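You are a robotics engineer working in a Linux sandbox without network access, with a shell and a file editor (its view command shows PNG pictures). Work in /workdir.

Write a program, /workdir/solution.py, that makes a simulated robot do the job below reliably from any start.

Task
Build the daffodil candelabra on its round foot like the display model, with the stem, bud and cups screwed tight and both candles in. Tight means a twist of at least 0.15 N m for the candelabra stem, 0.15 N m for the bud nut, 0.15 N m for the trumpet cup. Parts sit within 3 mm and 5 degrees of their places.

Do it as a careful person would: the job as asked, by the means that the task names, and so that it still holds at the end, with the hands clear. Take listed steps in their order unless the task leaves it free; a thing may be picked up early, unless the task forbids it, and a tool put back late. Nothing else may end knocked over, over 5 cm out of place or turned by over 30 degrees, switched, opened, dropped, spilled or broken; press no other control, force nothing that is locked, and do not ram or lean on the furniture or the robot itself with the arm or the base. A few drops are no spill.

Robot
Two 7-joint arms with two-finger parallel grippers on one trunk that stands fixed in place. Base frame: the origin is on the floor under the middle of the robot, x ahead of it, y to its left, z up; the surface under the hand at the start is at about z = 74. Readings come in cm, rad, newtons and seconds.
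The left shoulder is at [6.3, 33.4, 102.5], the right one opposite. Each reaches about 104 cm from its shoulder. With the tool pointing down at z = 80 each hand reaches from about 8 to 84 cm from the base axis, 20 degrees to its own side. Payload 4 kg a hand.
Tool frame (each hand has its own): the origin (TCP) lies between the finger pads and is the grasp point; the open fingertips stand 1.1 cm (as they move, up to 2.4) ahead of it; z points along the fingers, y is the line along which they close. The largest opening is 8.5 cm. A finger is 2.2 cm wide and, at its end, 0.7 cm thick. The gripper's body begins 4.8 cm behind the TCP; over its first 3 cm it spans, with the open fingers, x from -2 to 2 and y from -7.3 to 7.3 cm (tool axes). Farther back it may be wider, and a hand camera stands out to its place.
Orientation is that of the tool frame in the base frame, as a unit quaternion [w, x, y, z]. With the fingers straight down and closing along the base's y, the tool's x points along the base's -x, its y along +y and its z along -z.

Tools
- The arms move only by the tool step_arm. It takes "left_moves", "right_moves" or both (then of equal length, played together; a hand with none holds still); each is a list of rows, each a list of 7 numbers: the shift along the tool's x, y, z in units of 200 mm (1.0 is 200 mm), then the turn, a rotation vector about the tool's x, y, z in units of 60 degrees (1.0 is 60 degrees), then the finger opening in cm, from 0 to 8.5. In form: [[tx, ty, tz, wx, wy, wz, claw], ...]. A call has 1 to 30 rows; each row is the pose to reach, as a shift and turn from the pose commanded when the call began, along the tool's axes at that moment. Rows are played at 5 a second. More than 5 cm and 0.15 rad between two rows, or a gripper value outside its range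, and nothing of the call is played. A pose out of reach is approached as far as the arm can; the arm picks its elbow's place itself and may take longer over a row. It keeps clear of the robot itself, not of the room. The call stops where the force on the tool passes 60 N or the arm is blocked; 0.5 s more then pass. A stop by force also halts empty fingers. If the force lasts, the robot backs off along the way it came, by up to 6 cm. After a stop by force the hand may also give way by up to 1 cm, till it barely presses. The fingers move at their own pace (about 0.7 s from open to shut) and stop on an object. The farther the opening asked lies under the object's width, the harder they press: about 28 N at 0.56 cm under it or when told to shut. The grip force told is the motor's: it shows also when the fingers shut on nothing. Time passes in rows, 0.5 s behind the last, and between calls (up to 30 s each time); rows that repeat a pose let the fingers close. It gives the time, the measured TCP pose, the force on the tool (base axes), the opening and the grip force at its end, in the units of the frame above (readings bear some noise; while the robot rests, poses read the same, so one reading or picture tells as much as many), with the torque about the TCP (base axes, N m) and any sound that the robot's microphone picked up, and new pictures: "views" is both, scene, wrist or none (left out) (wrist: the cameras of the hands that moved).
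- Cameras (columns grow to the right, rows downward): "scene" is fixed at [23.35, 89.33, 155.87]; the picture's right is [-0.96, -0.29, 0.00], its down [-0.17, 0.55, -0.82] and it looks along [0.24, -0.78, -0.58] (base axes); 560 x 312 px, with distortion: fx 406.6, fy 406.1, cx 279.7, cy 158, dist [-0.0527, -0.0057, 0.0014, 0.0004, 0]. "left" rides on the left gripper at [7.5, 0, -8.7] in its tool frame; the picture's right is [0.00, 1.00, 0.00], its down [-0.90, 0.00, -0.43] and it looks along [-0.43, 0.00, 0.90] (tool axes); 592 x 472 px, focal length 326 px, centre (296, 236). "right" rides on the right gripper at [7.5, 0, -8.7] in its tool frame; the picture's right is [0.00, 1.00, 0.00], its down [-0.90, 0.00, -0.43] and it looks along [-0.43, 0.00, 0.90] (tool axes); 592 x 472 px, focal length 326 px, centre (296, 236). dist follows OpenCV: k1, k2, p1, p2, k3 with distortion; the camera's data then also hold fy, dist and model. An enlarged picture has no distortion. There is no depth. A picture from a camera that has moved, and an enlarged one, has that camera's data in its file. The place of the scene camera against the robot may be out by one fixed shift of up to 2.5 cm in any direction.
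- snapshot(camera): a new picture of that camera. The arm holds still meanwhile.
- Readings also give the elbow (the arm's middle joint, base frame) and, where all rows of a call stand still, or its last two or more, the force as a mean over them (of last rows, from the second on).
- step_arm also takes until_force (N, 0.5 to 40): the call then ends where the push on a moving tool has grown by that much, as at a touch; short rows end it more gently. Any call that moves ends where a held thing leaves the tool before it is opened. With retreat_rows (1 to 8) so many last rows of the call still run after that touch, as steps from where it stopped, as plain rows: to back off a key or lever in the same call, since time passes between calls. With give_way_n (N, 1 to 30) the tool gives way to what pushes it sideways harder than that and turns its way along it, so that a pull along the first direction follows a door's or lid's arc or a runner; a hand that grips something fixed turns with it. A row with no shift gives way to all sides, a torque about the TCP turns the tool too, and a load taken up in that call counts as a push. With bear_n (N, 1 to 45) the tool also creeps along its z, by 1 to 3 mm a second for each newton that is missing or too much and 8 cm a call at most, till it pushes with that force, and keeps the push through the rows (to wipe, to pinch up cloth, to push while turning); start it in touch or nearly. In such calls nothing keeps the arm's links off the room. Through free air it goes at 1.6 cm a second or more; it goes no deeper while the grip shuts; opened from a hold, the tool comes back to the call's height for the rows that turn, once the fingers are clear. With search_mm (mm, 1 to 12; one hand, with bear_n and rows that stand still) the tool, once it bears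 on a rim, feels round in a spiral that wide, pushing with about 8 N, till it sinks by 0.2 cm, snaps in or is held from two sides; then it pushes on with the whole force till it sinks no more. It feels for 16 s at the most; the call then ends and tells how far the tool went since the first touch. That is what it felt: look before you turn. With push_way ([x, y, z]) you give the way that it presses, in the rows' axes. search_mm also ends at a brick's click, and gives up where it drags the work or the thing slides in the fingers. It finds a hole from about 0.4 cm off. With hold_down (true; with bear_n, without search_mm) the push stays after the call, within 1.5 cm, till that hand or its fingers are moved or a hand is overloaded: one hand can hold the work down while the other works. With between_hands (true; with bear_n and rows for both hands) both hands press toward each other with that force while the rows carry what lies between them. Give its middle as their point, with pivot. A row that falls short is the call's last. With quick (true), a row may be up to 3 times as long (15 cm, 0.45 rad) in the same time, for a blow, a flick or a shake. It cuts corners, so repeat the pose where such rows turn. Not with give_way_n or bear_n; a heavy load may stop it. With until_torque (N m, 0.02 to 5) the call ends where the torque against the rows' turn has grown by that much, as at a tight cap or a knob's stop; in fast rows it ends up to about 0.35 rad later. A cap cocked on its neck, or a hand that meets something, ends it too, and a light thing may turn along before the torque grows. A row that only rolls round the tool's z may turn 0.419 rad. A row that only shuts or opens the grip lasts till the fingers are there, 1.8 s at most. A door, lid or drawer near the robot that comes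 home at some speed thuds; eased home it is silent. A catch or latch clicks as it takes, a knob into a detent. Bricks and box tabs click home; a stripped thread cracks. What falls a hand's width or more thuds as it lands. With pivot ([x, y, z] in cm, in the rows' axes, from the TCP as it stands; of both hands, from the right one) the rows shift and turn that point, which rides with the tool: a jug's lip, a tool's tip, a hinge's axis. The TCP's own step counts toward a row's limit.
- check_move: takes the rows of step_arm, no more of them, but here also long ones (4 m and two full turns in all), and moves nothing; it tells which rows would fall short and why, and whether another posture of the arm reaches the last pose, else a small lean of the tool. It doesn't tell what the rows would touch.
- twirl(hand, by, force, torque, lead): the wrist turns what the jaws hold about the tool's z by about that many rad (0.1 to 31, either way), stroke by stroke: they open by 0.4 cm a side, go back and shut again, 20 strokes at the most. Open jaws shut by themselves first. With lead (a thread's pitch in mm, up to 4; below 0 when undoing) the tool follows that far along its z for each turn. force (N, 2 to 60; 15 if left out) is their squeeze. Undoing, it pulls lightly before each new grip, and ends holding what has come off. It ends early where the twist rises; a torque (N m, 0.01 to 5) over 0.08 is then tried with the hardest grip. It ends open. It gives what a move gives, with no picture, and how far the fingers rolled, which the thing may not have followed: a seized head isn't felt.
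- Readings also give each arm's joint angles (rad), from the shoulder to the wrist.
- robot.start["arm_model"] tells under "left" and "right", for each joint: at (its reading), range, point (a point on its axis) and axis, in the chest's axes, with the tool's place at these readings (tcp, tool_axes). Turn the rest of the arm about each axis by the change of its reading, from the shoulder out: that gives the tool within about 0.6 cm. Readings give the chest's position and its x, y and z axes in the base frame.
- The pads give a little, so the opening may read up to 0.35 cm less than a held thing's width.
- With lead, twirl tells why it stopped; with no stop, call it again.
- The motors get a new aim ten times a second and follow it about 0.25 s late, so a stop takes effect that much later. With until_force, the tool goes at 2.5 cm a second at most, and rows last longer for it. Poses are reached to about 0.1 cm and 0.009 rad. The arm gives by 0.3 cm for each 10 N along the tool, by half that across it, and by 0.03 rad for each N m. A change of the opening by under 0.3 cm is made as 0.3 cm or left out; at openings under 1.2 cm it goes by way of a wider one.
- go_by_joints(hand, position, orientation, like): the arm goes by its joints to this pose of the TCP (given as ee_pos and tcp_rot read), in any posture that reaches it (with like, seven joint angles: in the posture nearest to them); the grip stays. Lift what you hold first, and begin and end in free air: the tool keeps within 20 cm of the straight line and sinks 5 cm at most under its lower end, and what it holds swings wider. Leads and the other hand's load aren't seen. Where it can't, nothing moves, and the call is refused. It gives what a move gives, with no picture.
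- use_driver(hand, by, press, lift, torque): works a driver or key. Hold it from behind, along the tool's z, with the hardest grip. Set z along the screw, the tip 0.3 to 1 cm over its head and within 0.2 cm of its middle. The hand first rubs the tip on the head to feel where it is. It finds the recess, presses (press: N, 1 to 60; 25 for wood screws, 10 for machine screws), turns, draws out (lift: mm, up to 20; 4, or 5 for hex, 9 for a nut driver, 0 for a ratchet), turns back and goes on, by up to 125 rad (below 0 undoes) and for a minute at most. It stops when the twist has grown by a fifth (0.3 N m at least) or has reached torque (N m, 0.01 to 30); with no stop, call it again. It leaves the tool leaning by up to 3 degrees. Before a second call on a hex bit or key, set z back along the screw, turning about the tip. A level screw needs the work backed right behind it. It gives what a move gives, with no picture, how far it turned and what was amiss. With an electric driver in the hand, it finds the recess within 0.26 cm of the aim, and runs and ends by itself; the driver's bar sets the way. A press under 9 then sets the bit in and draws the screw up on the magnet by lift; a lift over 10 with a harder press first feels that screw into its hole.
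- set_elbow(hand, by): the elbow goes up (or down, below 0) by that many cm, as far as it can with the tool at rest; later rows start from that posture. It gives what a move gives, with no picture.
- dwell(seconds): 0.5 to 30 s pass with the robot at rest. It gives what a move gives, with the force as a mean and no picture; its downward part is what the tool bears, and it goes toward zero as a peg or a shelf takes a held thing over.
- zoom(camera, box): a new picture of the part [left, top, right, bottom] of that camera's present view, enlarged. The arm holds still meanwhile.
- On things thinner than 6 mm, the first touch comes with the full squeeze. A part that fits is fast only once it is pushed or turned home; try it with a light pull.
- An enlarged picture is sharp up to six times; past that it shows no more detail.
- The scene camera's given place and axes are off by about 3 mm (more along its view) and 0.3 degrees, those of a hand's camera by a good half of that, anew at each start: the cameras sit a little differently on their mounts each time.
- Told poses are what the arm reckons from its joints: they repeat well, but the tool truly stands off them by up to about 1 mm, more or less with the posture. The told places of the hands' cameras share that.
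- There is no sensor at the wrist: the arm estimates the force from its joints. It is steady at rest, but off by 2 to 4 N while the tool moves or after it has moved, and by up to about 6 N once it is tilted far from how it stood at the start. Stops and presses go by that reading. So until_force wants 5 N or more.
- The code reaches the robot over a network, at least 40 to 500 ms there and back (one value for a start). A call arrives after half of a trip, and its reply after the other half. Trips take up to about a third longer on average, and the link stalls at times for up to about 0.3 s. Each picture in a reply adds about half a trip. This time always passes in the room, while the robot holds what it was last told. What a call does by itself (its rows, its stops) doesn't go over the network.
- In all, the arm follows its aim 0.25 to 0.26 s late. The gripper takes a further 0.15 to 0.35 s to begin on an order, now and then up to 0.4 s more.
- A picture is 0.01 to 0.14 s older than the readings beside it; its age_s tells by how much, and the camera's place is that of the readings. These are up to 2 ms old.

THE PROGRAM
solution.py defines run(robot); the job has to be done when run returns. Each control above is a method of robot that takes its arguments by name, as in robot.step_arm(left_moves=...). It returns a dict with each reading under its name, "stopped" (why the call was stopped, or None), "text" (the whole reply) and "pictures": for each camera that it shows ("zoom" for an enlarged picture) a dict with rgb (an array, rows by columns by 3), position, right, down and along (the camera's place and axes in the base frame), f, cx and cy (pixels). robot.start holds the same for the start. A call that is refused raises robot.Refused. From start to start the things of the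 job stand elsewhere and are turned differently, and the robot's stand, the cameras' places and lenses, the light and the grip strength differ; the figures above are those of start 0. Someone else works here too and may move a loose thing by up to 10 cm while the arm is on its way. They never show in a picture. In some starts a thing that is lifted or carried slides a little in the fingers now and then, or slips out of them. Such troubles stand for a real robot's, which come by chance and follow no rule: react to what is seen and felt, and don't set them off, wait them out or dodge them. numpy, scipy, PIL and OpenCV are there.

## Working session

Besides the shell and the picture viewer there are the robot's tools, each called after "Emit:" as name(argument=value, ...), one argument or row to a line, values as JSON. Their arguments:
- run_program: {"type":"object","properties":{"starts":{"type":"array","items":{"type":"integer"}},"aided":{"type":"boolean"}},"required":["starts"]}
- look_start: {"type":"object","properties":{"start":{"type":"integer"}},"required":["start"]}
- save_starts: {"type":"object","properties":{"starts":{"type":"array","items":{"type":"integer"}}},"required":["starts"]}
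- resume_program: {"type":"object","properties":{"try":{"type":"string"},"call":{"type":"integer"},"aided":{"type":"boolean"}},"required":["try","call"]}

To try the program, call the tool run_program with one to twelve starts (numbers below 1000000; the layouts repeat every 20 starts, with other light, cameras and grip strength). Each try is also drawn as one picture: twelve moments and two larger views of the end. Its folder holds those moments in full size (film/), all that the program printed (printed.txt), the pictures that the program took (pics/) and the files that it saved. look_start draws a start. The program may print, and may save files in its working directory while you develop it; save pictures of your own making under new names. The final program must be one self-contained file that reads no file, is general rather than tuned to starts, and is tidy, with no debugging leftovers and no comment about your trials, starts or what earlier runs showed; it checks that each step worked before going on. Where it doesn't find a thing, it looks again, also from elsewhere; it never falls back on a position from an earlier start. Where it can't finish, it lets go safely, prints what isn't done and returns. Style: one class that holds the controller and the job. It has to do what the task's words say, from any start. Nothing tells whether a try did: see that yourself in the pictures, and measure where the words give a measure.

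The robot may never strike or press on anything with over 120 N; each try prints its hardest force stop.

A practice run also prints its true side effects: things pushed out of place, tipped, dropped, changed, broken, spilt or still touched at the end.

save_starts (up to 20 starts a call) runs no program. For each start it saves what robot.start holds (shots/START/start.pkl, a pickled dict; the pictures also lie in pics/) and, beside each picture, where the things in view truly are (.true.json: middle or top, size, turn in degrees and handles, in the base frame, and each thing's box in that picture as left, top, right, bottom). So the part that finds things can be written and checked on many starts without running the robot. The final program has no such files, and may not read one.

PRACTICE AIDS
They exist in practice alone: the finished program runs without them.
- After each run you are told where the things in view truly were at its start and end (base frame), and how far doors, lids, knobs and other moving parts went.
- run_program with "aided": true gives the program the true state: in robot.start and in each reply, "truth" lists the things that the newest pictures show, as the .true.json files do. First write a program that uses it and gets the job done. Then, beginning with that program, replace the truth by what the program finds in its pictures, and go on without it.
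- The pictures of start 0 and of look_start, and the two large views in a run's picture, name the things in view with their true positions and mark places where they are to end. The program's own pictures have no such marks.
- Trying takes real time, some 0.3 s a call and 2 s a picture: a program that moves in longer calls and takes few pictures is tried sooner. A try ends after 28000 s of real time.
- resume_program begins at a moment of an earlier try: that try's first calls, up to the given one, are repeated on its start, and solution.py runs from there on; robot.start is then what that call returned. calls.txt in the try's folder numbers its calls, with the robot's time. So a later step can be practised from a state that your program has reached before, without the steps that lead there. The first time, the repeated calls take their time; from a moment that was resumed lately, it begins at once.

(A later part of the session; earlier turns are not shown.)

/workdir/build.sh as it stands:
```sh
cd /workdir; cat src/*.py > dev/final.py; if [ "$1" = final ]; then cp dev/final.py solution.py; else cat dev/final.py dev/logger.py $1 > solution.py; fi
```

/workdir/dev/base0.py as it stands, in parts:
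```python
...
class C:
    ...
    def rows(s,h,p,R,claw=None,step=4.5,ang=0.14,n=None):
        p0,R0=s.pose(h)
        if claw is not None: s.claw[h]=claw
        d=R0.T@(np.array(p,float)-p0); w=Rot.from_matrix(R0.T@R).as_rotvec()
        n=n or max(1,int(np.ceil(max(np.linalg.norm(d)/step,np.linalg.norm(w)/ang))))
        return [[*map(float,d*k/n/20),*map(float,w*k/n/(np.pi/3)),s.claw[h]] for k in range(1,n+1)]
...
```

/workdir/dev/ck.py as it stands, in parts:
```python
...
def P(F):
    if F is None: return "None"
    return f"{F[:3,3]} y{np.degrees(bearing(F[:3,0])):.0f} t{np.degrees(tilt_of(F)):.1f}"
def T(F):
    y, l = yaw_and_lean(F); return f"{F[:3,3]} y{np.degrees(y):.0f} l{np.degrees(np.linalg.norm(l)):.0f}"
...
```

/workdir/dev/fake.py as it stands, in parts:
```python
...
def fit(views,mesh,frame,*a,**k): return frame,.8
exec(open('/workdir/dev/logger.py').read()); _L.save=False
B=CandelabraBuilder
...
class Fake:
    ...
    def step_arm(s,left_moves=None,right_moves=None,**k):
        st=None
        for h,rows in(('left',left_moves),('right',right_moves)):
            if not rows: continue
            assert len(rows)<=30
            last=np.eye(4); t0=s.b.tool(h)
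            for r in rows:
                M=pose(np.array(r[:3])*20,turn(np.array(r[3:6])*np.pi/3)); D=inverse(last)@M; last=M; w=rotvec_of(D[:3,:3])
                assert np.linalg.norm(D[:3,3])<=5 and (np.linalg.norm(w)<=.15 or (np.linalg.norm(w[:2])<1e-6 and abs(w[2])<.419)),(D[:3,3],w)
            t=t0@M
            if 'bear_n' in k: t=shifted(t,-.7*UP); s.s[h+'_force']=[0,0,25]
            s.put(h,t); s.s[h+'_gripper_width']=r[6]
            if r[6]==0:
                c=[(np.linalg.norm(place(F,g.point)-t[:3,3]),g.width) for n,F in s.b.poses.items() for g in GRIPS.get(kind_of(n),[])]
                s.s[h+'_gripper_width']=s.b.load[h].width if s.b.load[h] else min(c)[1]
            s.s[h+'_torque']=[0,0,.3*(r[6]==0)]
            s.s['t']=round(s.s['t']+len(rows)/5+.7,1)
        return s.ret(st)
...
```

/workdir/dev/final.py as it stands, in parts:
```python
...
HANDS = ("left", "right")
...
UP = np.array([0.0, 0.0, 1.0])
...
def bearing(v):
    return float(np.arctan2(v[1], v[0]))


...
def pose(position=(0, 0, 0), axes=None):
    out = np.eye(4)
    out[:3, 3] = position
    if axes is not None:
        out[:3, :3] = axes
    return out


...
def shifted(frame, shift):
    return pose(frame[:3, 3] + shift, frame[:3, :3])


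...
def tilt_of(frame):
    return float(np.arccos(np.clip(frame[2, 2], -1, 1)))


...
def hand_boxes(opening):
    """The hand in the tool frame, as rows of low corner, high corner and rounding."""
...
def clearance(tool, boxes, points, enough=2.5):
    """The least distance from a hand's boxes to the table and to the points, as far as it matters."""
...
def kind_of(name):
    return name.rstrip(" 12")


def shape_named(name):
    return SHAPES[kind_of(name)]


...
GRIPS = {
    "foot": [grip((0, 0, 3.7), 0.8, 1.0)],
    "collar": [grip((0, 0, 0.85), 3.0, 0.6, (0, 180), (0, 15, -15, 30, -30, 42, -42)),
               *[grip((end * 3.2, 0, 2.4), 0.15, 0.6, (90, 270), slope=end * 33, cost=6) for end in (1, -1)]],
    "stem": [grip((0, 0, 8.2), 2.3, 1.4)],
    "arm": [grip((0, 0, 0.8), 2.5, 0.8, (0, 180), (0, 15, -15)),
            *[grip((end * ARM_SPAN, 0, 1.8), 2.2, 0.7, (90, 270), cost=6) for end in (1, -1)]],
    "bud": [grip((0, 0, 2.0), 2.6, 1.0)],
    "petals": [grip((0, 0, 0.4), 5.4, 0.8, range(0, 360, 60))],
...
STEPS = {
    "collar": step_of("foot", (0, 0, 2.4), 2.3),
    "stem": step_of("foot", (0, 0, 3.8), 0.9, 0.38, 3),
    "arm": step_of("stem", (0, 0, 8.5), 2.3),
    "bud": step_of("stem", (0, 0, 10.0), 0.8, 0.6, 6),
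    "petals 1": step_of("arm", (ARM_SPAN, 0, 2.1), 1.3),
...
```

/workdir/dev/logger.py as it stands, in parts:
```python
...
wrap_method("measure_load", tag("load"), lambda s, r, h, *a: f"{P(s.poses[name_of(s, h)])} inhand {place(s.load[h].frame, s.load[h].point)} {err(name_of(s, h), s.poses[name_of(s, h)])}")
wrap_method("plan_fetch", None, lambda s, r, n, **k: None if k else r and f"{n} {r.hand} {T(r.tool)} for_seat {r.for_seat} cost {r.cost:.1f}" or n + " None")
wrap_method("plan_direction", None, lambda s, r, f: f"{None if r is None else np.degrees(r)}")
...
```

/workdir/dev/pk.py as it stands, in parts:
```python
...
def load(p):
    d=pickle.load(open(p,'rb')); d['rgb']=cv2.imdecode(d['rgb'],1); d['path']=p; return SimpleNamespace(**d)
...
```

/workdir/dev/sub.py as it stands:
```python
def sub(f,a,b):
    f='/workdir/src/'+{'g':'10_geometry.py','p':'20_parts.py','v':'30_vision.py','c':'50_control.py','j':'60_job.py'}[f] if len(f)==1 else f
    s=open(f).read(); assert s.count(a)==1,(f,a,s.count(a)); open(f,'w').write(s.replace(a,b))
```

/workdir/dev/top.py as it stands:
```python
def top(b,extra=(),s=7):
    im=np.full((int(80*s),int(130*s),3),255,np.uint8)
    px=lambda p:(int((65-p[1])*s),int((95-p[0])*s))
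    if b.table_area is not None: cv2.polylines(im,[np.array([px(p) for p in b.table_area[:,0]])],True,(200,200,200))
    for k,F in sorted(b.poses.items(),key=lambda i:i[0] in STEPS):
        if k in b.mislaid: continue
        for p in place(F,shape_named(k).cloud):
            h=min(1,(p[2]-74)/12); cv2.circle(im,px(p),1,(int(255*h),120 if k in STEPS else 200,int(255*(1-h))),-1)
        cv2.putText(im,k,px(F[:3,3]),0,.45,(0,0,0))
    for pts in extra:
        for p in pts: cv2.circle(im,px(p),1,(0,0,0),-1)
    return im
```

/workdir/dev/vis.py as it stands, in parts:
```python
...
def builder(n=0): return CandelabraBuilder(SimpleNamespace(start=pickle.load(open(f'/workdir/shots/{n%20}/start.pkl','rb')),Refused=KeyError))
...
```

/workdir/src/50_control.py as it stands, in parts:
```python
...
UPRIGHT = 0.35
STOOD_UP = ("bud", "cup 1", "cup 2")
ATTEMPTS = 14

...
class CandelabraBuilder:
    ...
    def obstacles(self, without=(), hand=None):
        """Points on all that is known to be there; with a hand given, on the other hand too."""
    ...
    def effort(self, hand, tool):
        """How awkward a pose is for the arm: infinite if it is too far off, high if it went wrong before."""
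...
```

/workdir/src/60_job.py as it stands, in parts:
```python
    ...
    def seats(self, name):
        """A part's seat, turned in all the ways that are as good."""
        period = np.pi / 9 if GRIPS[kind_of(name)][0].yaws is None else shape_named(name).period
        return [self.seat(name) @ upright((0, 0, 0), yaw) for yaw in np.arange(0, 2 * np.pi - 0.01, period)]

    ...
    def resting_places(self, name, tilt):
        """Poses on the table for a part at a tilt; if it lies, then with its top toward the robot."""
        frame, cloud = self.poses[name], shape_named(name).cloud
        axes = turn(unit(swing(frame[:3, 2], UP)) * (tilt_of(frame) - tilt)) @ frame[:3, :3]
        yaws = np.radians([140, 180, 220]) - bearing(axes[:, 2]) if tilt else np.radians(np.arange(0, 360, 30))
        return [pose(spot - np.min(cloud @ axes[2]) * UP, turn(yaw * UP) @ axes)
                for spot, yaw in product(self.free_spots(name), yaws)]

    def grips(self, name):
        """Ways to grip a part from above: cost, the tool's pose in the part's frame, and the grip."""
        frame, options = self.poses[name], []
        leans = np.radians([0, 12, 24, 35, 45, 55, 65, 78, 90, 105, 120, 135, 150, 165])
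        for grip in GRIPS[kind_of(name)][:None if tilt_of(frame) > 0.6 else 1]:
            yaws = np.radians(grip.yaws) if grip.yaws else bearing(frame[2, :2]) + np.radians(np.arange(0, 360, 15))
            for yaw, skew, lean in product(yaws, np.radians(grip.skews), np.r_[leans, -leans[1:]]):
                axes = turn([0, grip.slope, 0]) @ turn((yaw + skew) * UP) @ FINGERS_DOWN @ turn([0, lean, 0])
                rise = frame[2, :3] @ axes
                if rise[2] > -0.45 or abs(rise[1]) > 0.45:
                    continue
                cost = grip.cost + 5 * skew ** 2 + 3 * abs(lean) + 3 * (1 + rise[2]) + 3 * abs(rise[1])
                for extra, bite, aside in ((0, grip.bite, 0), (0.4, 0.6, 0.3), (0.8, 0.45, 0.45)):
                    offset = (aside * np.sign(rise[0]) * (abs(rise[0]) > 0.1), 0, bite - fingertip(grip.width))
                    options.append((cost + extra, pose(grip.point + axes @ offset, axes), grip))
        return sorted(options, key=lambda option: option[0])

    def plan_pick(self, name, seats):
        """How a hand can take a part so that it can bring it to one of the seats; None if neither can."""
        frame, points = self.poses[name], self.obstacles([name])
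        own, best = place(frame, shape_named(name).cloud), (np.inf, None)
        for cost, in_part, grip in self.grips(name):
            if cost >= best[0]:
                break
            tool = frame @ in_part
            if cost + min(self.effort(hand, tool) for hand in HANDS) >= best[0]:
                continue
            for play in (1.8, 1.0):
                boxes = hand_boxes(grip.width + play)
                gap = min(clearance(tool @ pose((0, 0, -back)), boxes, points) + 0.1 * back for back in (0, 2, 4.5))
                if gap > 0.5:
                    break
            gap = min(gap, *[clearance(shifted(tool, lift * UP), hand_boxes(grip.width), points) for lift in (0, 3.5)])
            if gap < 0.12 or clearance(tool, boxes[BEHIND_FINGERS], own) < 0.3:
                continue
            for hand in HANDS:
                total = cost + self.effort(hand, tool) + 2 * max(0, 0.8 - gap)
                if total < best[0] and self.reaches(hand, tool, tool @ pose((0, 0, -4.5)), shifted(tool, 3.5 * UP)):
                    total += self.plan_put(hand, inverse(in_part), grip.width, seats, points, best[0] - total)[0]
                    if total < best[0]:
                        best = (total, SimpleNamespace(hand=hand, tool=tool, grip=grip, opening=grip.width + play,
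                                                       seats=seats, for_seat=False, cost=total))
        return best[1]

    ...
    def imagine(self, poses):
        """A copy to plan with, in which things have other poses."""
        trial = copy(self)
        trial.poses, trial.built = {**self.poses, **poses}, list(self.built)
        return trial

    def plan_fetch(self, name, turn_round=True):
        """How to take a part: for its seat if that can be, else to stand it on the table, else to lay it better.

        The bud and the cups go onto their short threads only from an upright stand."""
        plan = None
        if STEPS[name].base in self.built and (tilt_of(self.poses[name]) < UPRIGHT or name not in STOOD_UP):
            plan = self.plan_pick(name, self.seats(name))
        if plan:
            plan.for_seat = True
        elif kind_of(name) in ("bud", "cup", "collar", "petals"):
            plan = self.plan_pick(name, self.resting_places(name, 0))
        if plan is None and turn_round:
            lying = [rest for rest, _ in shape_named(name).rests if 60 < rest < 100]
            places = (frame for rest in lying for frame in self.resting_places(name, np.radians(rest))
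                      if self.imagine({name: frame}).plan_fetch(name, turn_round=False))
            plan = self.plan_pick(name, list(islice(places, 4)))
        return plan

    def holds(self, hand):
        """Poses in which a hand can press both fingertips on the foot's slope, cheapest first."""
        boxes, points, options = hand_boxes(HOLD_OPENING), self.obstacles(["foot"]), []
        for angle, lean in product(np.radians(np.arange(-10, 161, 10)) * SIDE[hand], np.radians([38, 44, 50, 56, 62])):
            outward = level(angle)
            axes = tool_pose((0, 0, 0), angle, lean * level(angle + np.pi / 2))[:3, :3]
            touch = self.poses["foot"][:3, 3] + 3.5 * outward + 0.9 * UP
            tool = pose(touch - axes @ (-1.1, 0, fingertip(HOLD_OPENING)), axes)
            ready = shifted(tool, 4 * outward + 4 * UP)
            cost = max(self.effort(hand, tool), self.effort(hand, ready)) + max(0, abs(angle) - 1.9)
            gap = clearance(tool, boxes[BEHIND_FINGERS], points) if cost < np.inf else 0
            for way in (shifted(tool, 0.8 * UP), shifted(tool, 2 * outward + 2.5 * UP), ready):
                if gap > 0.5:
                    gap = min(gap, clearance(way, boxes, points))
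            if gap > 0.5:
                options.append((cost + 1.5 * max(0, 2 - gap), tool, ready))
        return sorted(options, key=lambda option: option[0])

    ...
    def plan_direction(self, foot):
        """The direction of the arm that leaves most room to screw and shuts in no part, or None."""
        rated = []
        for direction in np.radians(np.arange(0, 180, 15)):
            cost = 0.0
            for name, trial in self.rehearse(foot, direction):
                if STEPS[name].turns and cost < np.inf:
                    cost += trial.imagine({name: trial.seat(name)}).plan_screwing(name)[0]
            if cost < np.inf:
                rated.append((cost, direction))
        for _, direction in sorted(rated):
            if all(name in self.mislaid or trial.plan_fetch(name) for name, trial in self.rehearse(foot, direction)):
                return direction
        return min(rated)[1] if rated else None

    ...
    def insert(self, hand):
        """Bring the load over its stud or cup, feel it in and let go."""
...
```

```bash
cd /workdir && export OMP_NUM_THREADS=1; cat dev/vis.py | head -30; cat > /tmp/t5.py <<'E'
exec(open('/workdir/dev/ck.py').read()); exec(open('/workdir/dev/top.py').read())
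b=builder(5); b.poses,b.table_area,b.mislaid=pickle.load(open('/workdir/dev/stock5.pkl','rb'))
im=top(b,s=9); cv2.imwrite('/workdir/view/m.png',im[200:620,500:1050,::-1])
name='bud'; frame,points=b.poses[name],b.obstacles([name]); print(P(frame)); rows=[]
for cost,in_part,grip in b.grips(name):
    tool=frame@in_part
    g=[min(clearance(tool @ pose((0, 0, -back)), hand_boxes(grip.width+play), points) + 0.1 * back for back in (0, 2, 4.5)) for play in (1.0,.6)]
    g+=[clearance(shifted(tool,l*UP),hand_boxes(grip.width),points) for l in (0,3.5)]
    rows.append((min(g[0],*g[2:]),cost,T(tool),np.round(g,2)))
for r in sorted(rows,key=lambda r:-r[0])[:10]: print(r)
E
python /tmp/t5.py
```

```text
import sys,glob,os,pickle,time; sys.path.insert(0,'/workdir/dev')
import numpy as np, cv2, pk
np.set_printoptions(precision=3,suppress=True,linewidth=160)
for f in sorted(glob.glob('/workdir/src/*.py'))[:3]: exec(open(f).read())
exec(''.join(open(f).read() for f in sorted(glob.glob('/workdir/src/*.py'))[3:]))
def V(p,mount=None):
    d=pk.load(p); v=view_of(d.rgb,d.f,d.centre,d.tool@(CAMERA if mount is None else mount),[(hand_mesh(d.opening),d.tool)]); v.d=d; return v
def draw(v,items,scale=2,cover=()):
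    im=cv2.resize(v.rgb,None,fx=scale,fy=scale,interpolation=cv2.INTER_CUBIC)
    for mesh,frame in items:
        p,n=outline(v,mesh,frame); p=p[uncovered(v,p,cover)]
        for u in (project(v,p)+.5)*scale-.5: cv2.circle(im,(int(round(u[0]*4)),int(round(u[1]*4))),4,(0,0,255),-1,cv2.LINE_AA,2)
    return im
def show(ims,cols=2,w=None,names=None): pk.montage(ims,names or ['']*len(ims),'/workdir/view/m.png',cols,w or ims[0].shape[1])
NAMES={'candelabra foot':'foot','leaf collar':'collar','candelabra stem':'stem','candelabra arm':'arm','bud nut':'bud','petal ring':'petals','trumpet cup':'cup','lilac candle':'candle'}
_m={}; C0=shifted(CAMERA,(0,0,.13))
def mounts(run):
    if run not in _m:
        fs=sorted(glob.glob(run+'/*finger.pkl')); out={}
        for k in(0,2):
            vs=[V(f) for f in fs[k:k+2]]
            for v in vs: v.cover=[]; v.frame=C0
            F,s=fit(vs,mesh_of(pad_skins()),pose(),[.3,.3,.3,.003,.003,.003],reach=.5)
            out[vs[0].d.hand]=inverse(F)@C0
        _m[run]=out
    return _m[run]
def VM(p):
    d=pk.load(p); return V(p,mounts(os.path.dirname(p))[d.hand])
HC={'foot':2.35,'collar':2.1,'stem':5.4,'arm':0.85,'bud':2.1,'petals':.4,'cup':1.9,'candle':5}
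def pairs(tag,kind,runs='00[78]*'):
[ 50.344 -22.219  75.1  ] y-80 t84.7
(-0.11123156547546387, np.float64(5.77713873192169), '[ 48.679 -23.019  77.188] y7 l16', array([-0.04, -0.08, -0.11,  2.5 ]))
(-0.11123156547546387, np.float64(5.777138731921692), '[ 48.679 -23.019  77.188] y-173 l16', array([-0.04, -0.08, -0.11,  2.5 ]))
(-0.17561709880828857, np.float64(4.92998312052278), '[ 47.897 -23.114  77.123] y4 l33', array([-0.02, -0.21, -0.18,  2.5 ]))
(-0.17561709880828857, np.float64(4.929983120522783), '[ 47.897 -23.114  77.123] y-176 l33', array([-0.02, -0.21, -0.18,  2.5 ]))
(-0.17561709880828857, np.float64(5.244066548212639), '[ 48.235 -23.083  77.189] y6 l24', array([-0.04, -0.14, -0.18,  2.5 ]))
(-0.17561709880828857, np.float64(5.244066548212642), '[ 48.235 -23.083  77.189] y-174 l24', array([-0.04, -0.14, -0.18,  2.5 ]))
(-0.18206191062927246, np.float64(4.692557581042087), '[ 47.574 -23.127  77.002] y3 l42', array([-0.03, -0.21, -0.18,  2.5 ]))
(-0.18206191062927246, np.float64(4.692557581042089), '[ 47.574 -23.127  77.002] y-177 l42', array([-0.03, -0.21, -0.18,  2.5 ]))
(-0.20531773567199707, np.float64(6.400191937505454), '[ 48.634 -23.014  77.142] y9 l16', array([ 0.03, -0.08, -0.21,  2.5 ]))
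(-0.20531773567199707, np.float64(6.400191937505456), '[ 48.634 -23.014  77.142] y-171 l16', array([ 0.03, -0.08, -0.21,  2.5 ]))
```

View /workdir/view/m.png

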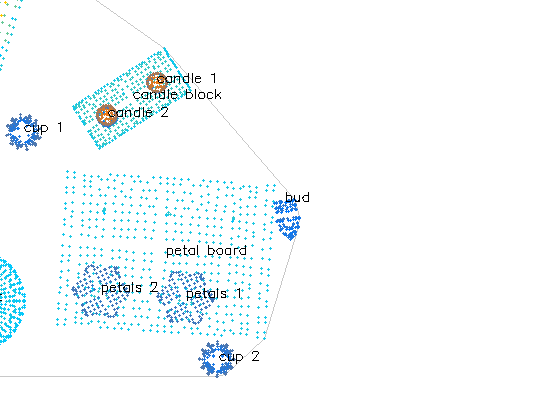

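```bash
cd /workdir && python - <<'E'
import sys; sys.path.insert(0,'dev')
from sub import sub
sub('p','''    "bud": [grip((0, 0, 2.0), 2.6, 1.0)],''','''    "bud": [grip((0, 0, 2.0), 2.6, 1.0), grip((0, 0, 2.1), 4.1, 0.8, (90, 270), slope=90, cost=4)],''')
sub('j','''            yaws = np.radians(grip.yaws) if grip.yaws else bearing(frame[2, :2]) + np.radians(np.arange(0, 360, 15))
''','''            yaws = np.radians(grip.yaws) if grip.yaws else bearing(frame[2, :2]) + np.arange(32) * np.pi / 16
''')
sub('j','''((0, grip.bite, 0), (0.4, 0.6, 0.3), (0.8, 0.45, 0.45)):''','''((0, grip.bite, 0), (0.4, 0.6, 0.3), (0.8, 0.45, 0.45), (CHANCY, 0.1, 0.45)):''')
sub('j','''            if gap < 0.12 or clearance''','''            if gap < -0.15 or clearance''')
sub('j','''            for hand in HANDS:
                total = cost + self.effort(hand, tool) + 2 * max(0, 0.8 - gap)
''','''            cost += 2 * max(0, 0.8 - gap) + (CHANCY - 20 * gap) * (gap < 0.12)
            for hand in HANDS:
                total = cost + self.effort(hand, tool)
''')
sub('j','''seats=seats, for_seat=False, cost=total))''','''seats=seats, for_seat=False, sure=total < CHANCY))''')
s=open('src/60_job.py').read()
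a=s.index('    def plan_fetch('); b=s.index('    def holds(')
s=s[:a]+'''    def ways_to_fetch(self, name, turn_round):
        """Plans to take a part: for its seat, to stand it on the table, to lay it better; None where one fails.

        The bud and the cups go onto their short threads only from an upright stand."""
        if STEPS[name].base in self.built and (tilt_of(self.poses[name]) < UPRIGHT or name not in STOOD_UP):
            plan = self.plan_pick(name, self.seats(name))
            if plan:
                plan.for_seat = True
            yield plan
        if kind_of(name) in ("bud", "cup", "collar", "petals"):
            yield self.plan_pick(name, self.resting_places(name, 0))
        if turn_round:
            lying = [rest for rest, _ in shape_named(name).rests if 60 < rest < 100]
            places = (frame for rest in lying for frame in self.resting_places(name, np.radians(rest))
                      if self.imagine({name: frame}).can_fetch(name, turn_round=False))
            yield self.plan_pick(name, list(islice(places, 4)))

    def can_fetch(self, name, turn_round=True):
        return any(plan and plan.sure for plan in self.ways_to_fetch(name, turn_round))

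    def plan_fetch(self, name):
        """The first way to take a part that is sure to work, else the first that may, else None."""
        chancy = None
        for plan in filter(None, self.ways_to_fetch(name, turn_round=True)):
            if plan.sure:
                return plan
            chancy = chancy or plan
        return chancy

'''+s[b:]
open('src/60_job.py','w').write(s)
sub('j','trial.plan_fetch(name) for name, trial','trial.can_fetch(name) for name, trial')
sub('c','ATTEMPTS = 14','CHANCY = 25  # the cost of a grip that is very shallow or may brush something\nATTEMPTS = 14')
sub('dev/logger.py','cost {r.cost:.1f}','sure {r.sure} w{r.grip.width}')
E
bash build.sh; export OMP_NUM_THREADS=1; (python dev/fake.py 5 3 12 > /tmp/d1.txt 2>&1 &  python dev/fake.py 15 9 6 > /tmp/d2.txt 2>&1; wait); cat /tmp/d1.txt /tmp/d2.txt | grep -v "is built"; grep -E "plan_fetch -> bud" /tmp/fk{5,15,9,6}/log.txt | cut -c1-150
```

```text
bud: the fingers missed it
bud: the fingers missed it
bud: the fingers missed it
bud: the fingers missed it
bud: the fingers missed it
bud: the fingers missed it
bud: the fingers missed it
bud: the fingers missed it
bud: the fingers missed it
bud: the fingers missed it
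bud: the fingers missed it
bud: the fingers missed it
bud: the fingers missed it
Stopped: bud: the fingers missed it
Not done: collar, stem, arm, bud, petals 1, cup 1, petals 2, cup 2, candle 1, candle 2
5 sim 262.3 cpu 95 calls 232 pics 43 noik 0 dir None
  41.1 #34  pick RAISED RuntimeError('the fingers missed it')
  58.2 #49  pick RAISED RuntimeError('the fingers missed it')
  78.5 #67  pick RAISED RuntimeError('the fingers missed it')
  97.9 #84  pick RAISED RuntimeError('the fingers missed it')
 114.0 #99  pick RAISED RuntimeError('the fingers missed it')
 129.9 #114  pick RAISED RuntimeError('the fingers missed it')
 147.0 #129  pick RAISED RuntimeError('the fingers missed it')
 167.3 #147  pick RAISED RuntimeError('the fingers missed it')
bud: the fingers missed it
bud: the fingers missed it
bud: the fingers missed it
bud: the fingers missed it
bud: the fingers missed it
bud: the fingers missed it
bud: the fingers missed it
bud: the fingers missed it
bud: the fingers missed it
bud: the fingers missed it
bud: the fingers missed it
bud: the fingers missed it
bud: the fingers missed it
Stopped: bud: the fingers missed it
Not done: collar, stem, arm, bud, petals 1, cup 1, petals 2, cup 2, candle 1, candle 2
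3 sim 270.1 cpu 119 calls 226 pics 43 noik 0 dir None
  50.1 #37  pick RAISED RuntimeError('the fingers missed it')
  66.2 #52  pick RAISED RuntimeError('the fingers missed it')
  89.6 #68  pick RAISED RuntimeError('the fingers missed it')
 106.1 #83  pick RAISED RuntimeError('the fingers missed it')
 117.6 #98  pick RAISED RuntimeError('the fingers missed it')
 141.0 #114  pick RAISED RuntimeError('the fingers missed it')
 157.5 #129  pick RAISED RuntimeError('the fingers missed it')
 169.0 #144  pick RAISED RuntimeError('the fingers missed it')
bud: the fingers missed it
bud: the fingers missed it
bud: the fingers missed it
bud: the fingers missed it
bud: the fingers missed it
bud: the fingers missed it
bud: the fingers missed it
bud: the fingers missed it
bud: the fingers missed it
bud: the fingers missed it
bud: the fingers missed it
bud: the fingers missed it
bud: the fingers missed it
Stopped: bud: the fingers missed it
Not done: collar, stem, arm, bud, petals 1, cup 1, petals 2, cup 2, candle 1, candle 2
12 sim 223.5 cpu 142 calls 219 pics 43 noik 0 dir None
  36.3 #34  pick RAISED RuntimeError('the fingers missed it')
  53.2 #49  pick RAISED RuntimeError('the fingers missed it')
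  69.3 #64  pick RAISED RuntimeError('the fingers missed it')
  80.8 #79  pick RAISED RuntimeError('the fingers missed it')
  97.7 #94  pick RAISED RuntimeError('the fingers missed it')
 113.8 #109  pick RAISED RuntimeError('the fingers missed it')
 125.3 #124  pick RAISED RuntimeError('the fingers missed it')
 142.2 #139  pick RAISED RuntimeError('the fingers missed it')
bud: the fingers missed it
bud: the fingers missed it
bud: the fingers missed it
bud: the fingers missed it
bud: the fingers missed it
bud: the fingers missed it
bud: the fingers missed it
bud: the fingers missed it
bud: the fingers missed it
bud: the fingers missed it
bud: the fingers missed it
bud: the fingers missed it
bud: the fingers missed it
Stopped: bud: the fingers missed it
Not done: collar, stem, arm, bud, petals 1, cup 1, petals 2, cup 2, candle 1, candle 2
15 sim 238.1 cpu 137 calls 223 pics 43 noik 0 dir None
  18.9 #14  pick RAISED RuntimeError('the fingers missed it')
  35.0 #29  pick RAISED RuntimeError('the fingers missed it')
  51.1 #44  pick RAISED RuntimeError('the fingers missed it')
  67.2 #59  pick RAISED RuntimeError('the fingers missed it')
  83.3 #74  pick RAISED RuntimeError('the fingers missed it')
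  99.4 #89  pick RAISED RuntimeError('the fingers missed it')
 115.5 #104  pick RAISED RuntimeError('the fingers missed it')
 131.6 #119  pick RAISED RuntimeError('the fingers missed it')
bud: the fingers missed it
bud: the fingers missed it
bud: the fingers missed it
bud: the fingers missed it
bud: the fingers missed it
bud: the fingers missed it
bud: the fingers missed it
bud: the fingers missed it
bud: the fingers missed it
bud: the fingers missed it
bud: the fingers missed it
bud: the fingers missed it
bud: the fingers missed it
Stopped: bud: the fingers missed it
Not done: collar, stem, arm, bud, petals 1, cup 1, petals 2, cup 2, candle 1, candle 2
9 sim 249.2 cpu 175 calls 221 pics 43 noik 0 dir None
  18.9 #14  pick RAISED RuntimeError('the fingers missed it')
  59.7 #51  pick RAISED RuntimeError('the fingers missed it')
  76.0 #66  pick RAISED RuntimeError('the fingers missed it')
  92.9 #81  pick RAISED RuntimeError('the fingers missed it')
 109.2 #96  pick RAISED RuntimeError('the fingers missed it')
 126.1 #111  pick RAISED RuntimeError('the fingers missed it')
 142.4 #126  pick RAISED RuntimeError('the fingers missed it')
 159.3 #141  pick RAISED RuntimeError('the fingers missed it')
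bud: the fingers missed it
bud: the fingers missed it
bud: the fingers missed it
bud: the fingers missed it
bud: the fingers missed it
bud: the fingers missed it
bud: the fingers missed it
bud: the fingers missed it
bud: the fingers missed it
bud: the fingers missed it
bud: the fingers missed it
bud: the fingers missed it
bud: the fingers missed it
Stopped: bud: the fingers missed it
Not done: collar, stem, arm, bud, petals 1, cup 1, petals 2, cup 2, candle 1, candle 2
6 sim 376.2 cpu 185 calls 249 pics 43 noik 4 dir None
  47.0 #36  pick RAISED RuntimeError('the fingers missed it')
  71.0 #52  pick RAISED RuntimeError('the fingers missed it')
  88.5 #64   ROUTE NOIK 14 [ 56.64 -35.18  81.95] y98 l20
  88.5 #66   NO IK right [ 55.72 -35.15  81.7 ] y71 l23
 101.6 #71  pick RAISED RuntimeError('the fingers missed it')
 127.2 #88  pick RAISED RuntimeError('the fingers missed it')
 151.2 #104  pick RAISED RuntimeError('the fingers missed it')
 168.7 #116   ROUTE NOIK 14 [ 56.64 -35.18  81.95] y98 l20
/tmp/fk5/log.txt:   0.0 #0   plan_fetch -> bud right [ 48.61 -23.73  76.68] y-83 l55 for_seat False sure True w4.1 cpu12.7
/tmp/fk5/log.txt:  10.3 #8  plan_fetch -> bud right [ 48.61 -23.73  76.68] y-83 l55 for_seat False sure True w4.1 cpu9.5
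/tmp/fk5/log.txt:  28.0 #21   plan_fetch -> bud right [52.54 18.   76.65] y-180 l61 for_seat False sure True w2.6 cpu2.4
/tmp/fk5/log.txt:  33.7 #28  plan_fetch -> bud right [52.54 18.   76.65] y-180 l61 for_seat False sure True w2.6 cpu2.5
/tmp/fk5/log.txt:  43.5 #36   plan_fetch -> bud right [53.11 18.   77.09] y0 l40 for_seat False sure True w2.6 cpu1.9
/tmp/fk5/log.txt:  49.8 #43  plan_fetch -> bud right [53.11 18.   77.09] y0 l40 for_seat False sure True w2.6 cpu2.6
/tmp/fk5/log.txt:  60.6 #51   plan_fetch -> bud left [53.11 17.67 77.06] y175 l41 for_seat False sure True w2.6 cpu2.1
/tmp/fk5/log.txt:  73.1 #61  plan_fetch -> bud left [53.11 17.67 77.06] y175 l41 for_seat False sure True w2.6 cpu2.0
/tmp/fk5/log.txt:  80.9 #69   plan_fetch -> bud right [53.68 18.   77.1 ] y0 l20 for_seat False sure True w2.6 cpu2.0
/tmp/fk5/log.txt:  89.9 #78  plan_fetch -> bud right [53.68 18.   77.1 ] y0 l20 for_seat False sure True w2.6 cpu2.0
/tmp/fk5/log.txt: 100.3 #86   plan_fetch -> bud right [53.11 18.33 77.06] y-175 l41 for_seat False sure True w2.6 cpu2.0
/tmp/fk5/log.txt: 107.6 #93  plan_fetch -> bud right [53.11 18.33 77.06] y-175 l41 for_seat False sure True w2.6 cpu2.0
/tmp/fk5/log.txt: 116.4 #101   plan_fetch -> bud right [52.54 18.   76.65] y-180 l61 for_seat False sure True w2.6 cpu2.5
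/tmp/fk5/log.txt: 122.1 #108  plan_fetch -> bud right [52.54 18.   76.65] y-180 l61 for_seat False sure True w2.6 cpu2.6
/tmp/fk5/log.txt: 132.3 #116   plan_fetch -> bud right [53.11 18.   77.09] y0 l40 for_seat False sure True w2.6 cpu2.1
/tmp/fk5/log.txt: 138.6 #123  plan_fetch -> bud right [53.11 18.   77.09] y0 l40 for_seat False sure True w2.6 cpu2.2
/tmp/fk5/log.txt: 149.4 #131   plan_fetch -> bud left [53.11 17.67 77.06] y175 l41 for_seat False sure True w2.6 cpu2.4
/tmp/fk5/log.txt: 161.9 #141  plan_fetch -> bud left [53.11 17.67 77.06] y175 l41 for_seat False sure True w2.6 cpu3.1
/tmp/fk5/log.txt: 169.7 #149   plan_fetch -> bud right [53.68 18.   77.1 ] y0 l20 for_seat False sure True w2.6 cpu3.4
/tmp/fk5/log.txt: 178.7 #158  plan_fetch -> bud right [53.68 18.   77.1 ] y0 l20 for_seat False sure True w2.6 cpu2.8
/tmp/fk5/log.txt: 189.1 #166   plan_fetch -> bud right [53.11 18.33 77.06] y-175 l41 for_seat False sure True w2.6 cpu3.2
/tmp/fk5/log.txt: 196.4 #173  plan_fetch -> bud right [53.11 18.33 77.06] y-175 l41 for_seat False sure True w2.6 cpu2.8
/tmp/fk5/log.txt: 205.2 #181   plan_fetch -> bud right [52.54 18.   76.65] y-180 l61 for_seat False sure True w2.6 cpu2.9
/tmp/fk5/log.txt: 210.9 #188  plan_fetch -> bud right [52.54 18.   76.65] y-180 l61 for_seat False sure True w2.6 cpu3.1
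/tmp/fk5/log.txt: 221.1 #196   plan_fetch -> bud right [53.11 18.   77.09] y0 l40 for_seat False sure True w2.6 cpu3.4
/tmp/fk5/log.txt: 227.4 #203  plan_fetch -> bud right [53.11 18.   77.09] y0 l40 for_seat False sure True w2.6 cpu3.4
/tmp/fk5/log.txt: 238.2 #211   plan_fetch -> bud left [53.11 17.67 77.06] y175 l41 for_seat False sure True w2.6 cpu3.5
/tmp/fk5/log.txt: 250.7 #221  plan_fetch -> bud left [53.11 17.67 77.06] y175 l41 for_seat False sure True w2.6 cpu3.5
/tmp/fk15/log.txt:   0.0 #0   plan_fetch -> bud left [51.58 -4.83 77.  ] y44 l43 for_seat False sure True w2.6 cpu4.1
/tmp/fk15/log.txt:  11.5 #8  plan_fetch -> bud left [51.58 -4.83 77.  ] y44 l43 for_seat False sure True w2.6 cpu3.9
/tmp/fk15/log.txt:  21.3 #16   plan_fetch -> bud left [51.58 -4.83 77.  ] y44 l43 for_seat False sure True w2.6 cpu4.4
/tmp/fk15/log.txt:  27.6 #23  plan_fetch -> bud left [51.58 -4.83 77.  ] y44 l43 for_seat False sure True w2.6 cpu4.9
/tmp/fk15/log.txt:  37.4 #31   plan_fetch -> bud left [51.58 -4.83 77.  ] y44 l43 for_seat False sure True w2.6 cpu4.3
/tmp/fk15/log.txt:  43.7 #38  plan_fetch -> bud left [51.58 -4.83 77.  ] y44 l43 for_seat False sure True w2.6 cpu5.0
/tmp/fk15/log.txt:  53.5 #46   plan_fetch -> bud left [51.58 -4.83 77.  ] y44 l43 for_seat False sure True w2.6 cpu3.4
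/tmp/fk15/log.txt:  59.8 #53  plan_fetch -> bud left [51.58 -4.83 77.  ] y44 l43 for_seat False sure True w2.6 cpu3.8
/tmp/fk15/log.txt:  69.6 #61   plan_fetch -> bud left [51.58 -4.83 77.  ] y44 l43 for_seat False sure True w2.6 cpu4.5
/tmp/fk15/log.txt:  75.9 #68  plan_fetch -> bud left [51.58 -4.83 77.  ] y44 l43 for_seat False sure True w2.6 cpu4.3
/tmp/fk15/log.txt:  85.7 #76   plan_fetch -> bud left [51.58 -4.83 77.  ] y44 l43 for_seat False sure True w2.6 cpu4.5
/tmp/fk15/log.txt:  92.0 #83  plan_fetch -> bud left [51.58 -4.83 77.  ] y44 l43 for_seat False sure True w2.6 cpu3.5
/tmp/fk15/log.txt: 101.8 #91   plan_fetch -> bud left [51.58 -4.83 77.  ] y44 l43 for_seat False sure True w2.6 cpu3.1
/tmp/fk15/log.txt: 108.1 #98  plan_fetch -> bud left [51.58 -4.83 77.  ] y44 l43 for_seat False sure True w2.6 cpu3.2
/tmp/fk15/log.txt: 117.9 #106   plan_fetch -> bud left [51.58 -4.83 77.  ] y44 l43 for_seat False sure True w2.6 cpu3.1
/tmp/fk15/log.txt: 124.2 #113  plan_fetch -> bud left [51.58 -4.83 77.  ] y44 l43 for_seat False sure True w2.6 cpu3.1
/tmp/fk15/log.txt: 134.0 #121   plan_fetch -> bud left [51.58 -4.83 77.  ] y44 l43 for_seat False sure True w2.6 cpu3.2
/tmp/fk15/log.txt: 140.3 #128  plan_fetch -> bud left [51.58 -4.83 77.  ] y44 l43 for_seat False sure True w2.6 cpu4.0
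/tmp/fk15/log.txt: 150.1 #136   plan_fetch -> bud right [52.43 -4.55 77.27] y-137 l17 for_seat False sure True w2.6 cpu13.5
/tmp/fk15/log.txt: 161.7 #145  plan_fetch -> bud right [52.43 -4.55 77.27] y-137 l17 for_seat False sure True w2.6 cpu11.6
/tmp/fk15/log.txt: 174.8 #158   plan_fetch -> bud left [54.05 -3.15 77.25] y43 l23 for_seat False sure True w2.6 cpu3.6
/tmp/fk15/log.txt: 184.6 #167  plan_fetch -> bud left [54.05 -3.15 77.25] y43 l23 for_seat False sure True w2.6 cpu3.9
/tmp/fk15/log.txt: 194.0 #175   plan_fetch -> bud left [54.53 -3.73 77.25] y37 l23 for_seat False sure True w2.6 cpu5.7
/tmp/fk15/log.txt: 197.9 #182  plan_fetch -> bud left [54.53 -3.73 77.25] y37 l23 for_seat False sure True w2.6 cpu4.6
/tmp/fk15/log.txt: 205.1 #190   plan_fetch -> bud left [54.05 -3.15 77.25] y43 l23 for_seat False sure True w2.6 cpu4.5
/tmp/fk15/log.txt: 211.2 #197  plan_fetch -> bud left [54.05 -3.15 77.25] y43 l23 for_seat False sure True w2.6 cpu5.3
/tmp/fk15/log.txt: 220.6 #205   plan_fetch -> bud left [54.53 -3.73 77.25] y37 l23 for_seat False sure True w2.6 cpu5.4
/tmp/fk15/log.txt: 224.5 #212  plan_fetch -> bud left [54.53 -3.73 77.25] y37 l23 for_seat False sure True w2.6 cpu5.0
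/tmp/fk9/log.txt: 238.1 #0   plan_fetch -> bud right [57.16 -9.96 76.79] y163 l52 for_seat False sure True w2.6 cpu12.7
/tmp/fk9/log.txt:  12.7 #8  plan_fetch -> bud right [57.16 -9.96 76.79] y163 l52 for_seat False sure True w2.6 cpu12.4
/tmp/fk9/log.txt:  21.3 #16   plan_fetch -> bud right [ 57.83 -10.17  77.15] y163 l29 for_seat False sure True w2.6 cpu14.5
/tmp/fk9/log.txt:  26.4 #23  plan_fetch -> bud right [ 57.83 -10.17  77.15] y163 l29 for_seat False sure True w2.6 cpu14.4
/tmp/fk9/log.txt:  42.3 #36   plan_fetch -> bud left [55.99 -9.69 77.01] y40 l30 for_seat False sure True w2.6 cpu1.7
/tmp/fk9/log.txt:  52.5 #45  plan_fetch -> bud left [55.99 -9.69 77.01] y40 l30 for_seat False sure True w2.6 cpu1.9
/tmp/fk9/log.txt:  62.1 #53   plan_fetch -> bud left [55.79 -9.86 77.09] y-140 l40 for_seat False sure True w2.6 cpu2.7
/tmp/fk9/log.txt:  68.6 #60  plan_fetch -> bud left [55.79 -9.86 77.09] y-140 l40 for_seat False sure True w2.6 cpu2.8
/tmp/fk9/log.txt:  78.4 #68   plan_fetch -> bud left [55.99 -9.69 77.01] y40 l30 for_seat False sure True w2.6 cpu2.9
/tmp/fk9/log.txt:  85.5 #75  plan_fetch -> bud left [55.99 -9.69 77.01] y40 l30 for_seat False sure True w2.6 cpu3.1
/tmp/fk9/log.txt:  95.3 #83   plan_fetch -> bud left [55.79 -9.86 77.09] y-140 l40 for_seat False sure True w2.6 cpu4.4
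/tmp/fk9/log.txt: 101.8 #90  plan_fetch -> bud left [55.79 -9.86 77.09] y-140 l40 for_seat False sure True w2.6 cpu4.5
/tmp/fk9/log.txt: 111.6 #98   plan_fetch -> bud left [55.99 -9.69 77.01] y40 l30 for_seat False sure True w2.6 cpu4.8
/tmp/fk9/log.txt: 118.7 #105  plan_fetch -> bud left [55.99 -9.69 77.01] y40 l30 for_seat False sure True w2.6 cpu3.6
/tmp/fk9/log.txt: 128.5 #113   plan_fetch -> bud left [55.79 -9.86 77.09] y-140 l40 for_seat False sure True w2.6 cpu4.5
/tmp/fk9/log.txt: 135.0 #120  plan_fetch -> bud left [55.79 -9.86 77.09] y-140 l40 for_seat False sure True w2.6 cpu4.2
/tmp/fk9/log.txt: 144.8 #128   plan_fetch -> bud left [55.99 -9.69 77.01] y40 l30 for_seat False sure True w2.6 cpu4.8
/tmp/fk9/log.txt: 151.9 #135  plan_fetch -> bud left [55.99 -9.69 77.01] y40 l30 for_seat False sure True w2.6 cpu6.1
/tmp/fk9/log.txt: 161.7 #143   plan_fetch -> bud left [55.79 -9.86 77.09] y-140 l40 for_seat False sure True w2.6 cpu5.0
/tmp/fk9/log.txt: 168.2 #150  plan_fetch -> bud left [55.79 -9.86 77.09] y-140 l40 for_seat False sure True w2.6 cpu6.4
/tmp/fk9/log.txt: 178.0 #158   plan_fetch -> bud left [55.99 -9.69 77.01] y40 l30 for_seat False sure True w2.6 cpu7.1
/tmp/fk9/log.txt: 185.1 #165  plan_fetch -> bud left [55.99 -9.69 77.01] y40 l30 for_seat False sure True w2.6 cpu6.8
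/tmp/fk9/log.txt: 194.9 #173   plan_fetch -> bud left [55.79 -9.86 77.09] y-140 l40 for_seat False sure True w2.6 cpu6.4
/tmp/fk9/log.txt: 201.4 #180  plan_fetch -> bud left [55.79 -9.86 77.09] y-140 l40 for_seat False sure True w2.6 cpu5.9
/tmp/fk9/log.txt: 211.2 #188   plan_fetch -> bud left [55.99 -9.69 77.01] y40 l30 for_seat False sure True w2.6 cpu5.7
/tmp/fk9/log.txt: 218.3 #195  plan_fetch -> bud left [55.99 -9.69 77.01] y40 l30 for_seat False sure True w2.6 cpu5.9
/tmp/fk9/log.txt: 228.1 #203   plan_fetch -> bud left [55.79 -9.86 77.09] y-140 l40 for_seat False sure True w2.6 cpu7.2
/tmp/fk9/log.txt: 234.6 #210  plan_fetch -> bud left [55.79 -9.86 77.09] y-140 l40 for_seat False sure True w2.6 cpu7.0
/tmp/fk6/log.txt: 249.2 #0   plan_fetch -> bud right [ 62.14 -23.65  77.01] y53 l2 for_seat False sure True w2.6 cpu27.1
/tmp/fk6/log.txt:  10.5 #8  plan_fetch -> bud right [ 62.14 -23.65  77.01] y53 l2 for_seat False sure True w2.6 cpu28.7
/tmp/fk6/log.txt:  27.2 #21   plan_fetch -> bud left [ 55.11 -33.67  77.06] y-175 l41 for_seat False sure True w2.6 cpu3.0
/tmp/fk6/log.txt:  38.4 #30  plan_fetch -> bud left [ 55.11 -33.67  77.06] y-175 l41 for_seat False sure True w2.6 cpu2.7
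/tmp/fk6/log.txt:  49.4 #38   plan_fetch -> bud left [ 55.43 -33.64  77.18] y4 l32 for_seat False sure True w2.6 cpu3.1
/tmp/fk6/log.txt:  57.3 #45  plan_fetch -> bud left [ 55.43 -33.64  77.18] y4 l32 for_seat False sure True w2.6 cpu3.2
/tmp/fk6/log.txt:  73.4 #54   plan_fetch -> bud right [ 55.43 -34.36  77.18] y-4 l32 for_seat False sure True w2.6 cpu3.6
/tmp/fk6/log.txt:  88.5 #64  plan_fetch -> bud right [ 55.43 -34.36  77.18] y-4 l32 for_seat False sure True w2.6 cpu3.7
/tmp/fk6/log.txt: 104.0 #73   plan_fetch -> bud left [ 55.11 -33.67  77.06] y-175 l41 for_seat False sure True w2.6 cpu4.2
/tmp/fk6/log.txt: 118.6 #82  plan_fetch -> bud left [ 55.11 -33.67  77.06] y-175 l41 for_seat False sure True w2.6 cpu4.3
/tmp/fk6/log.txt: 129.6 #90   plan_fetch -> bud left [ 55.43 -33.64  77.18] y4 l32 for_seat False sure True w2.6 cpu4.8
/tmp/fk6/log.txt: 137.5 #97  plan_fetch -> bud left [ 55.43 -33.64  77.18] y4 l32 for_seat False sure True w2.6 cpu4.9
/tmp/fk6/log.txt: 153.6 #106   plan_fetch -> bud right [ 55.43 -34.36  77.18] y-4 l32 for_seat False sure True w2.6 cpu5.2
/tmp/fk6/log.txt: 168.7 #116  plan_fetch -> bud right [ 55.43 -34.36  77.18] y-4 l32 for_seat False sure True w2.6 cpu4.7
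/tmp/fk6/log.txt: 184.2 #125   plan_fetch -> bud left [ 55.11 -33.67  77.06] y-175 l41 for_seat False sure True w2.6 cpu4.9
/tmp/fk6/log.txt: 198.8 #134  plan_fetch -> bud left [ 55.11 -33.67  77.06] y-175 l41 for_seat False sure True w2.6 cpu5.8
/tmp/fk6/log.txt: 209.8 #142   plan_fetch -> bud left [ 55.43 -33.64  77.18] y4 l32 for_seat False sure True w2.6 cpu5.1
/tmp/fk6/log.txt: 217.7 #149  plan_fetch -> bud left [ 55.43 -33.64  77.18] y4 l32 for_seat False sure True w2.6 cpu5.2
/tmp/fk6/log.txt: 233.8 #158   plan_fetch -> bud right [ 55.43 -34.36  77.18] y-4 l32 for_seat False sure True w2.6 cpu5.2
/tmp/fk6/log.txt: 248.9 #168  plan_fetch -> bud right [ 55.43 -34.36  77.18] y-4 l32 for_seat False sure True w2.6 cpu5.2
/tmp/fk6/log.txt: 264.4 #177   plan_fetch -> bud left [ 55.11 -33.67  77.06] y-175 l41 for_seat False sure True w2.6 cpu5.5
/tmp/fk6/log.txt: 279.0 #186  plan_fetch -> bud left [ 55.11 -33.67  77.06] y-175 l41 for_seat False sure True w2.6 cpu5.4
/tmp/fk6/log.txt: 290.0 #194   plan_fetch -> bud left [ 55.43 -33.64  77.18] y4 l32 for_seat False sure True w2.6 cpu5.4
/tmp/fk6/log.txt: 297.9 #201  plan_fetch -> bud left [ 55.43 -33.64  77.18] y4 l32 for_seat False sure True w2.6 cpu5.1
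/tmp/fk6/log.txt: 314.0 #210   plan_fetch -> bud right [ 55.43 -34.36  77.18] y-4 l32 for_seat False sure True w2.6 cpu5.0
/tmp/fk6/log.txt: 329.1 #220  plan_fetch -> bud right [ 55.43 -34.36  77.18] y-4 l32 for_seat False sure True w2.6 cpu5.3
/tmp/fk6/log.txt: 344.6 #229   plan_fetch -> bud left [ 55.11 -33.67  77.06] y-175 l41 for_seat False sure True w2.6 cpu4.2
/tmp/fk6/log.txt: 359.2 #238  plan_fetch -> bud left [ 55.11 -33.67  77.06] y-175 l41 for_seat False sure True w2.6 cpu4.9
```

```bash
cd /workdir && python - <<'E'
import sys; sys.path.insert(0,'dev')
from sub import sub
sub('dev/fake.py','for g in GRIPS.get(kind_of(n),[])]','for g in GRIPS.get(kind_of(n),[]) if kind_of(n)!="bud" or (abs(t[:3,1]@F[:3,2])>.7)==(g.slope>1)]')
sub('dev/fake.py','head -8','head -4')
E
export OMP_NUM_THREADS=1; (python dev/fake.py 5 3 12 > /tmp/d1.txt 2>&1 &  python dev/fake.py 15 9 6 > /tmp/d2.txt 2>&1; wait); cat /tmp/d1.txt /tmp/d2.txt | grep -v "is built" | uniq | head -30; grep -E "^ *[0-9.]+ #[0-9]+  plan_fetch -> bud" /tmp/fk{5,15,9,6}/log.txt | cut -c1-130 | head -14
```

```text
5 sim 804.2 cpu 184 calls 724 pics 154 noik 0 dir 30
  73.4 #62    TIGHT ROUTE [1.3 1.  2. ]
3 sim 835.1 cpu 74 calls 751 pics 154 noik 0 dir 15
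12 sim 807.2 cpu 70 calls 744 pics 154 noik 0 dir 0.0
15 sim 807.9 cpu 49 calls 730 pics 150 noik 0 dir 30
9 sim 827.2 cpu 71 calls 748 pics 154 noik 1 dir 150
  21.6 #18   NO IK right [55.43 -8.   78.12] y180 l30
  57.9 #43   ROUTE NOIK 9 [ 51.61   5.2  101.36] y120 l24
6 sim 827.4 cpu 109 calls 732 pics 154 noik 0 dir 135
/tmp/fk5/log.txt:  10.3 #8  plan_fetch -> bud right [ 48.61 -23.73  76.68] y-83 l55 for_seat False sure True w4.1 cpu12.4
/tmp/fk5/log.txt:  33.7 #28  plan_fetch -> bud right [52.54 18.   76.65] y-180 l61 for_seat False sure True w2.6 cpu2.3
/tmp/fk5/log.txt: 273.2 #238  plan_fetch -> bud left [56.   18.   77.38] y168 l0 for_seat True sure True w2.6 cpu0.5
/tmp/fk15/log.txt:  11.5 #8  plan_fetch -> bud left [51.58 -4.83 77.  ] y44 l43 for_seat False sure True w2.6 cpu4.1
/tmp/fk15/log.txt: 256.8 #234  plan_fetch -> bud right [56.   -2.   77.38] y-140 l0 for_seat True sure True w2.6 cpu0.8
/tmp/fk9/log.txt:  12.7 #8  plan_fetch -> bud right [57.16 -9.96 76.79] y163 l52 for_seat False sure True w2.6 cpu15.5
/tmp/fk9/log.txt:  38.8 #30  plan_fetch -> bud left [54.54 -8.   76.65] y180 l61 for_seat False sure True w2.6 cpu1.7
/tmp/fk9/log.txt: 288.8 #258  plan_fetch -> bud left [50.    8.   77.38] y156 l0 for_seat True sure True w2.6 cpu0.9
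/tmp/fk6/log.txt:  10.5 #8  plan_fetch -> bud right [ 62.14 -23.65  77.01] y53 l2 for_seat False sure True w2.6 cpu29.7
/tmp/fk6/log.txt:  38.4 #30  plan_fetch -> bud left [ 55.11 -33.67  77.06] y-175 l41 for_seat False sure True w2.6 cpu2.8
/tmp/fk6/log.txt: 282.3 #244  plan_fetch -> bud right [46.    0.   77.38] y-152 l0 for_seat True sure True w2.6 cpu0.7
```

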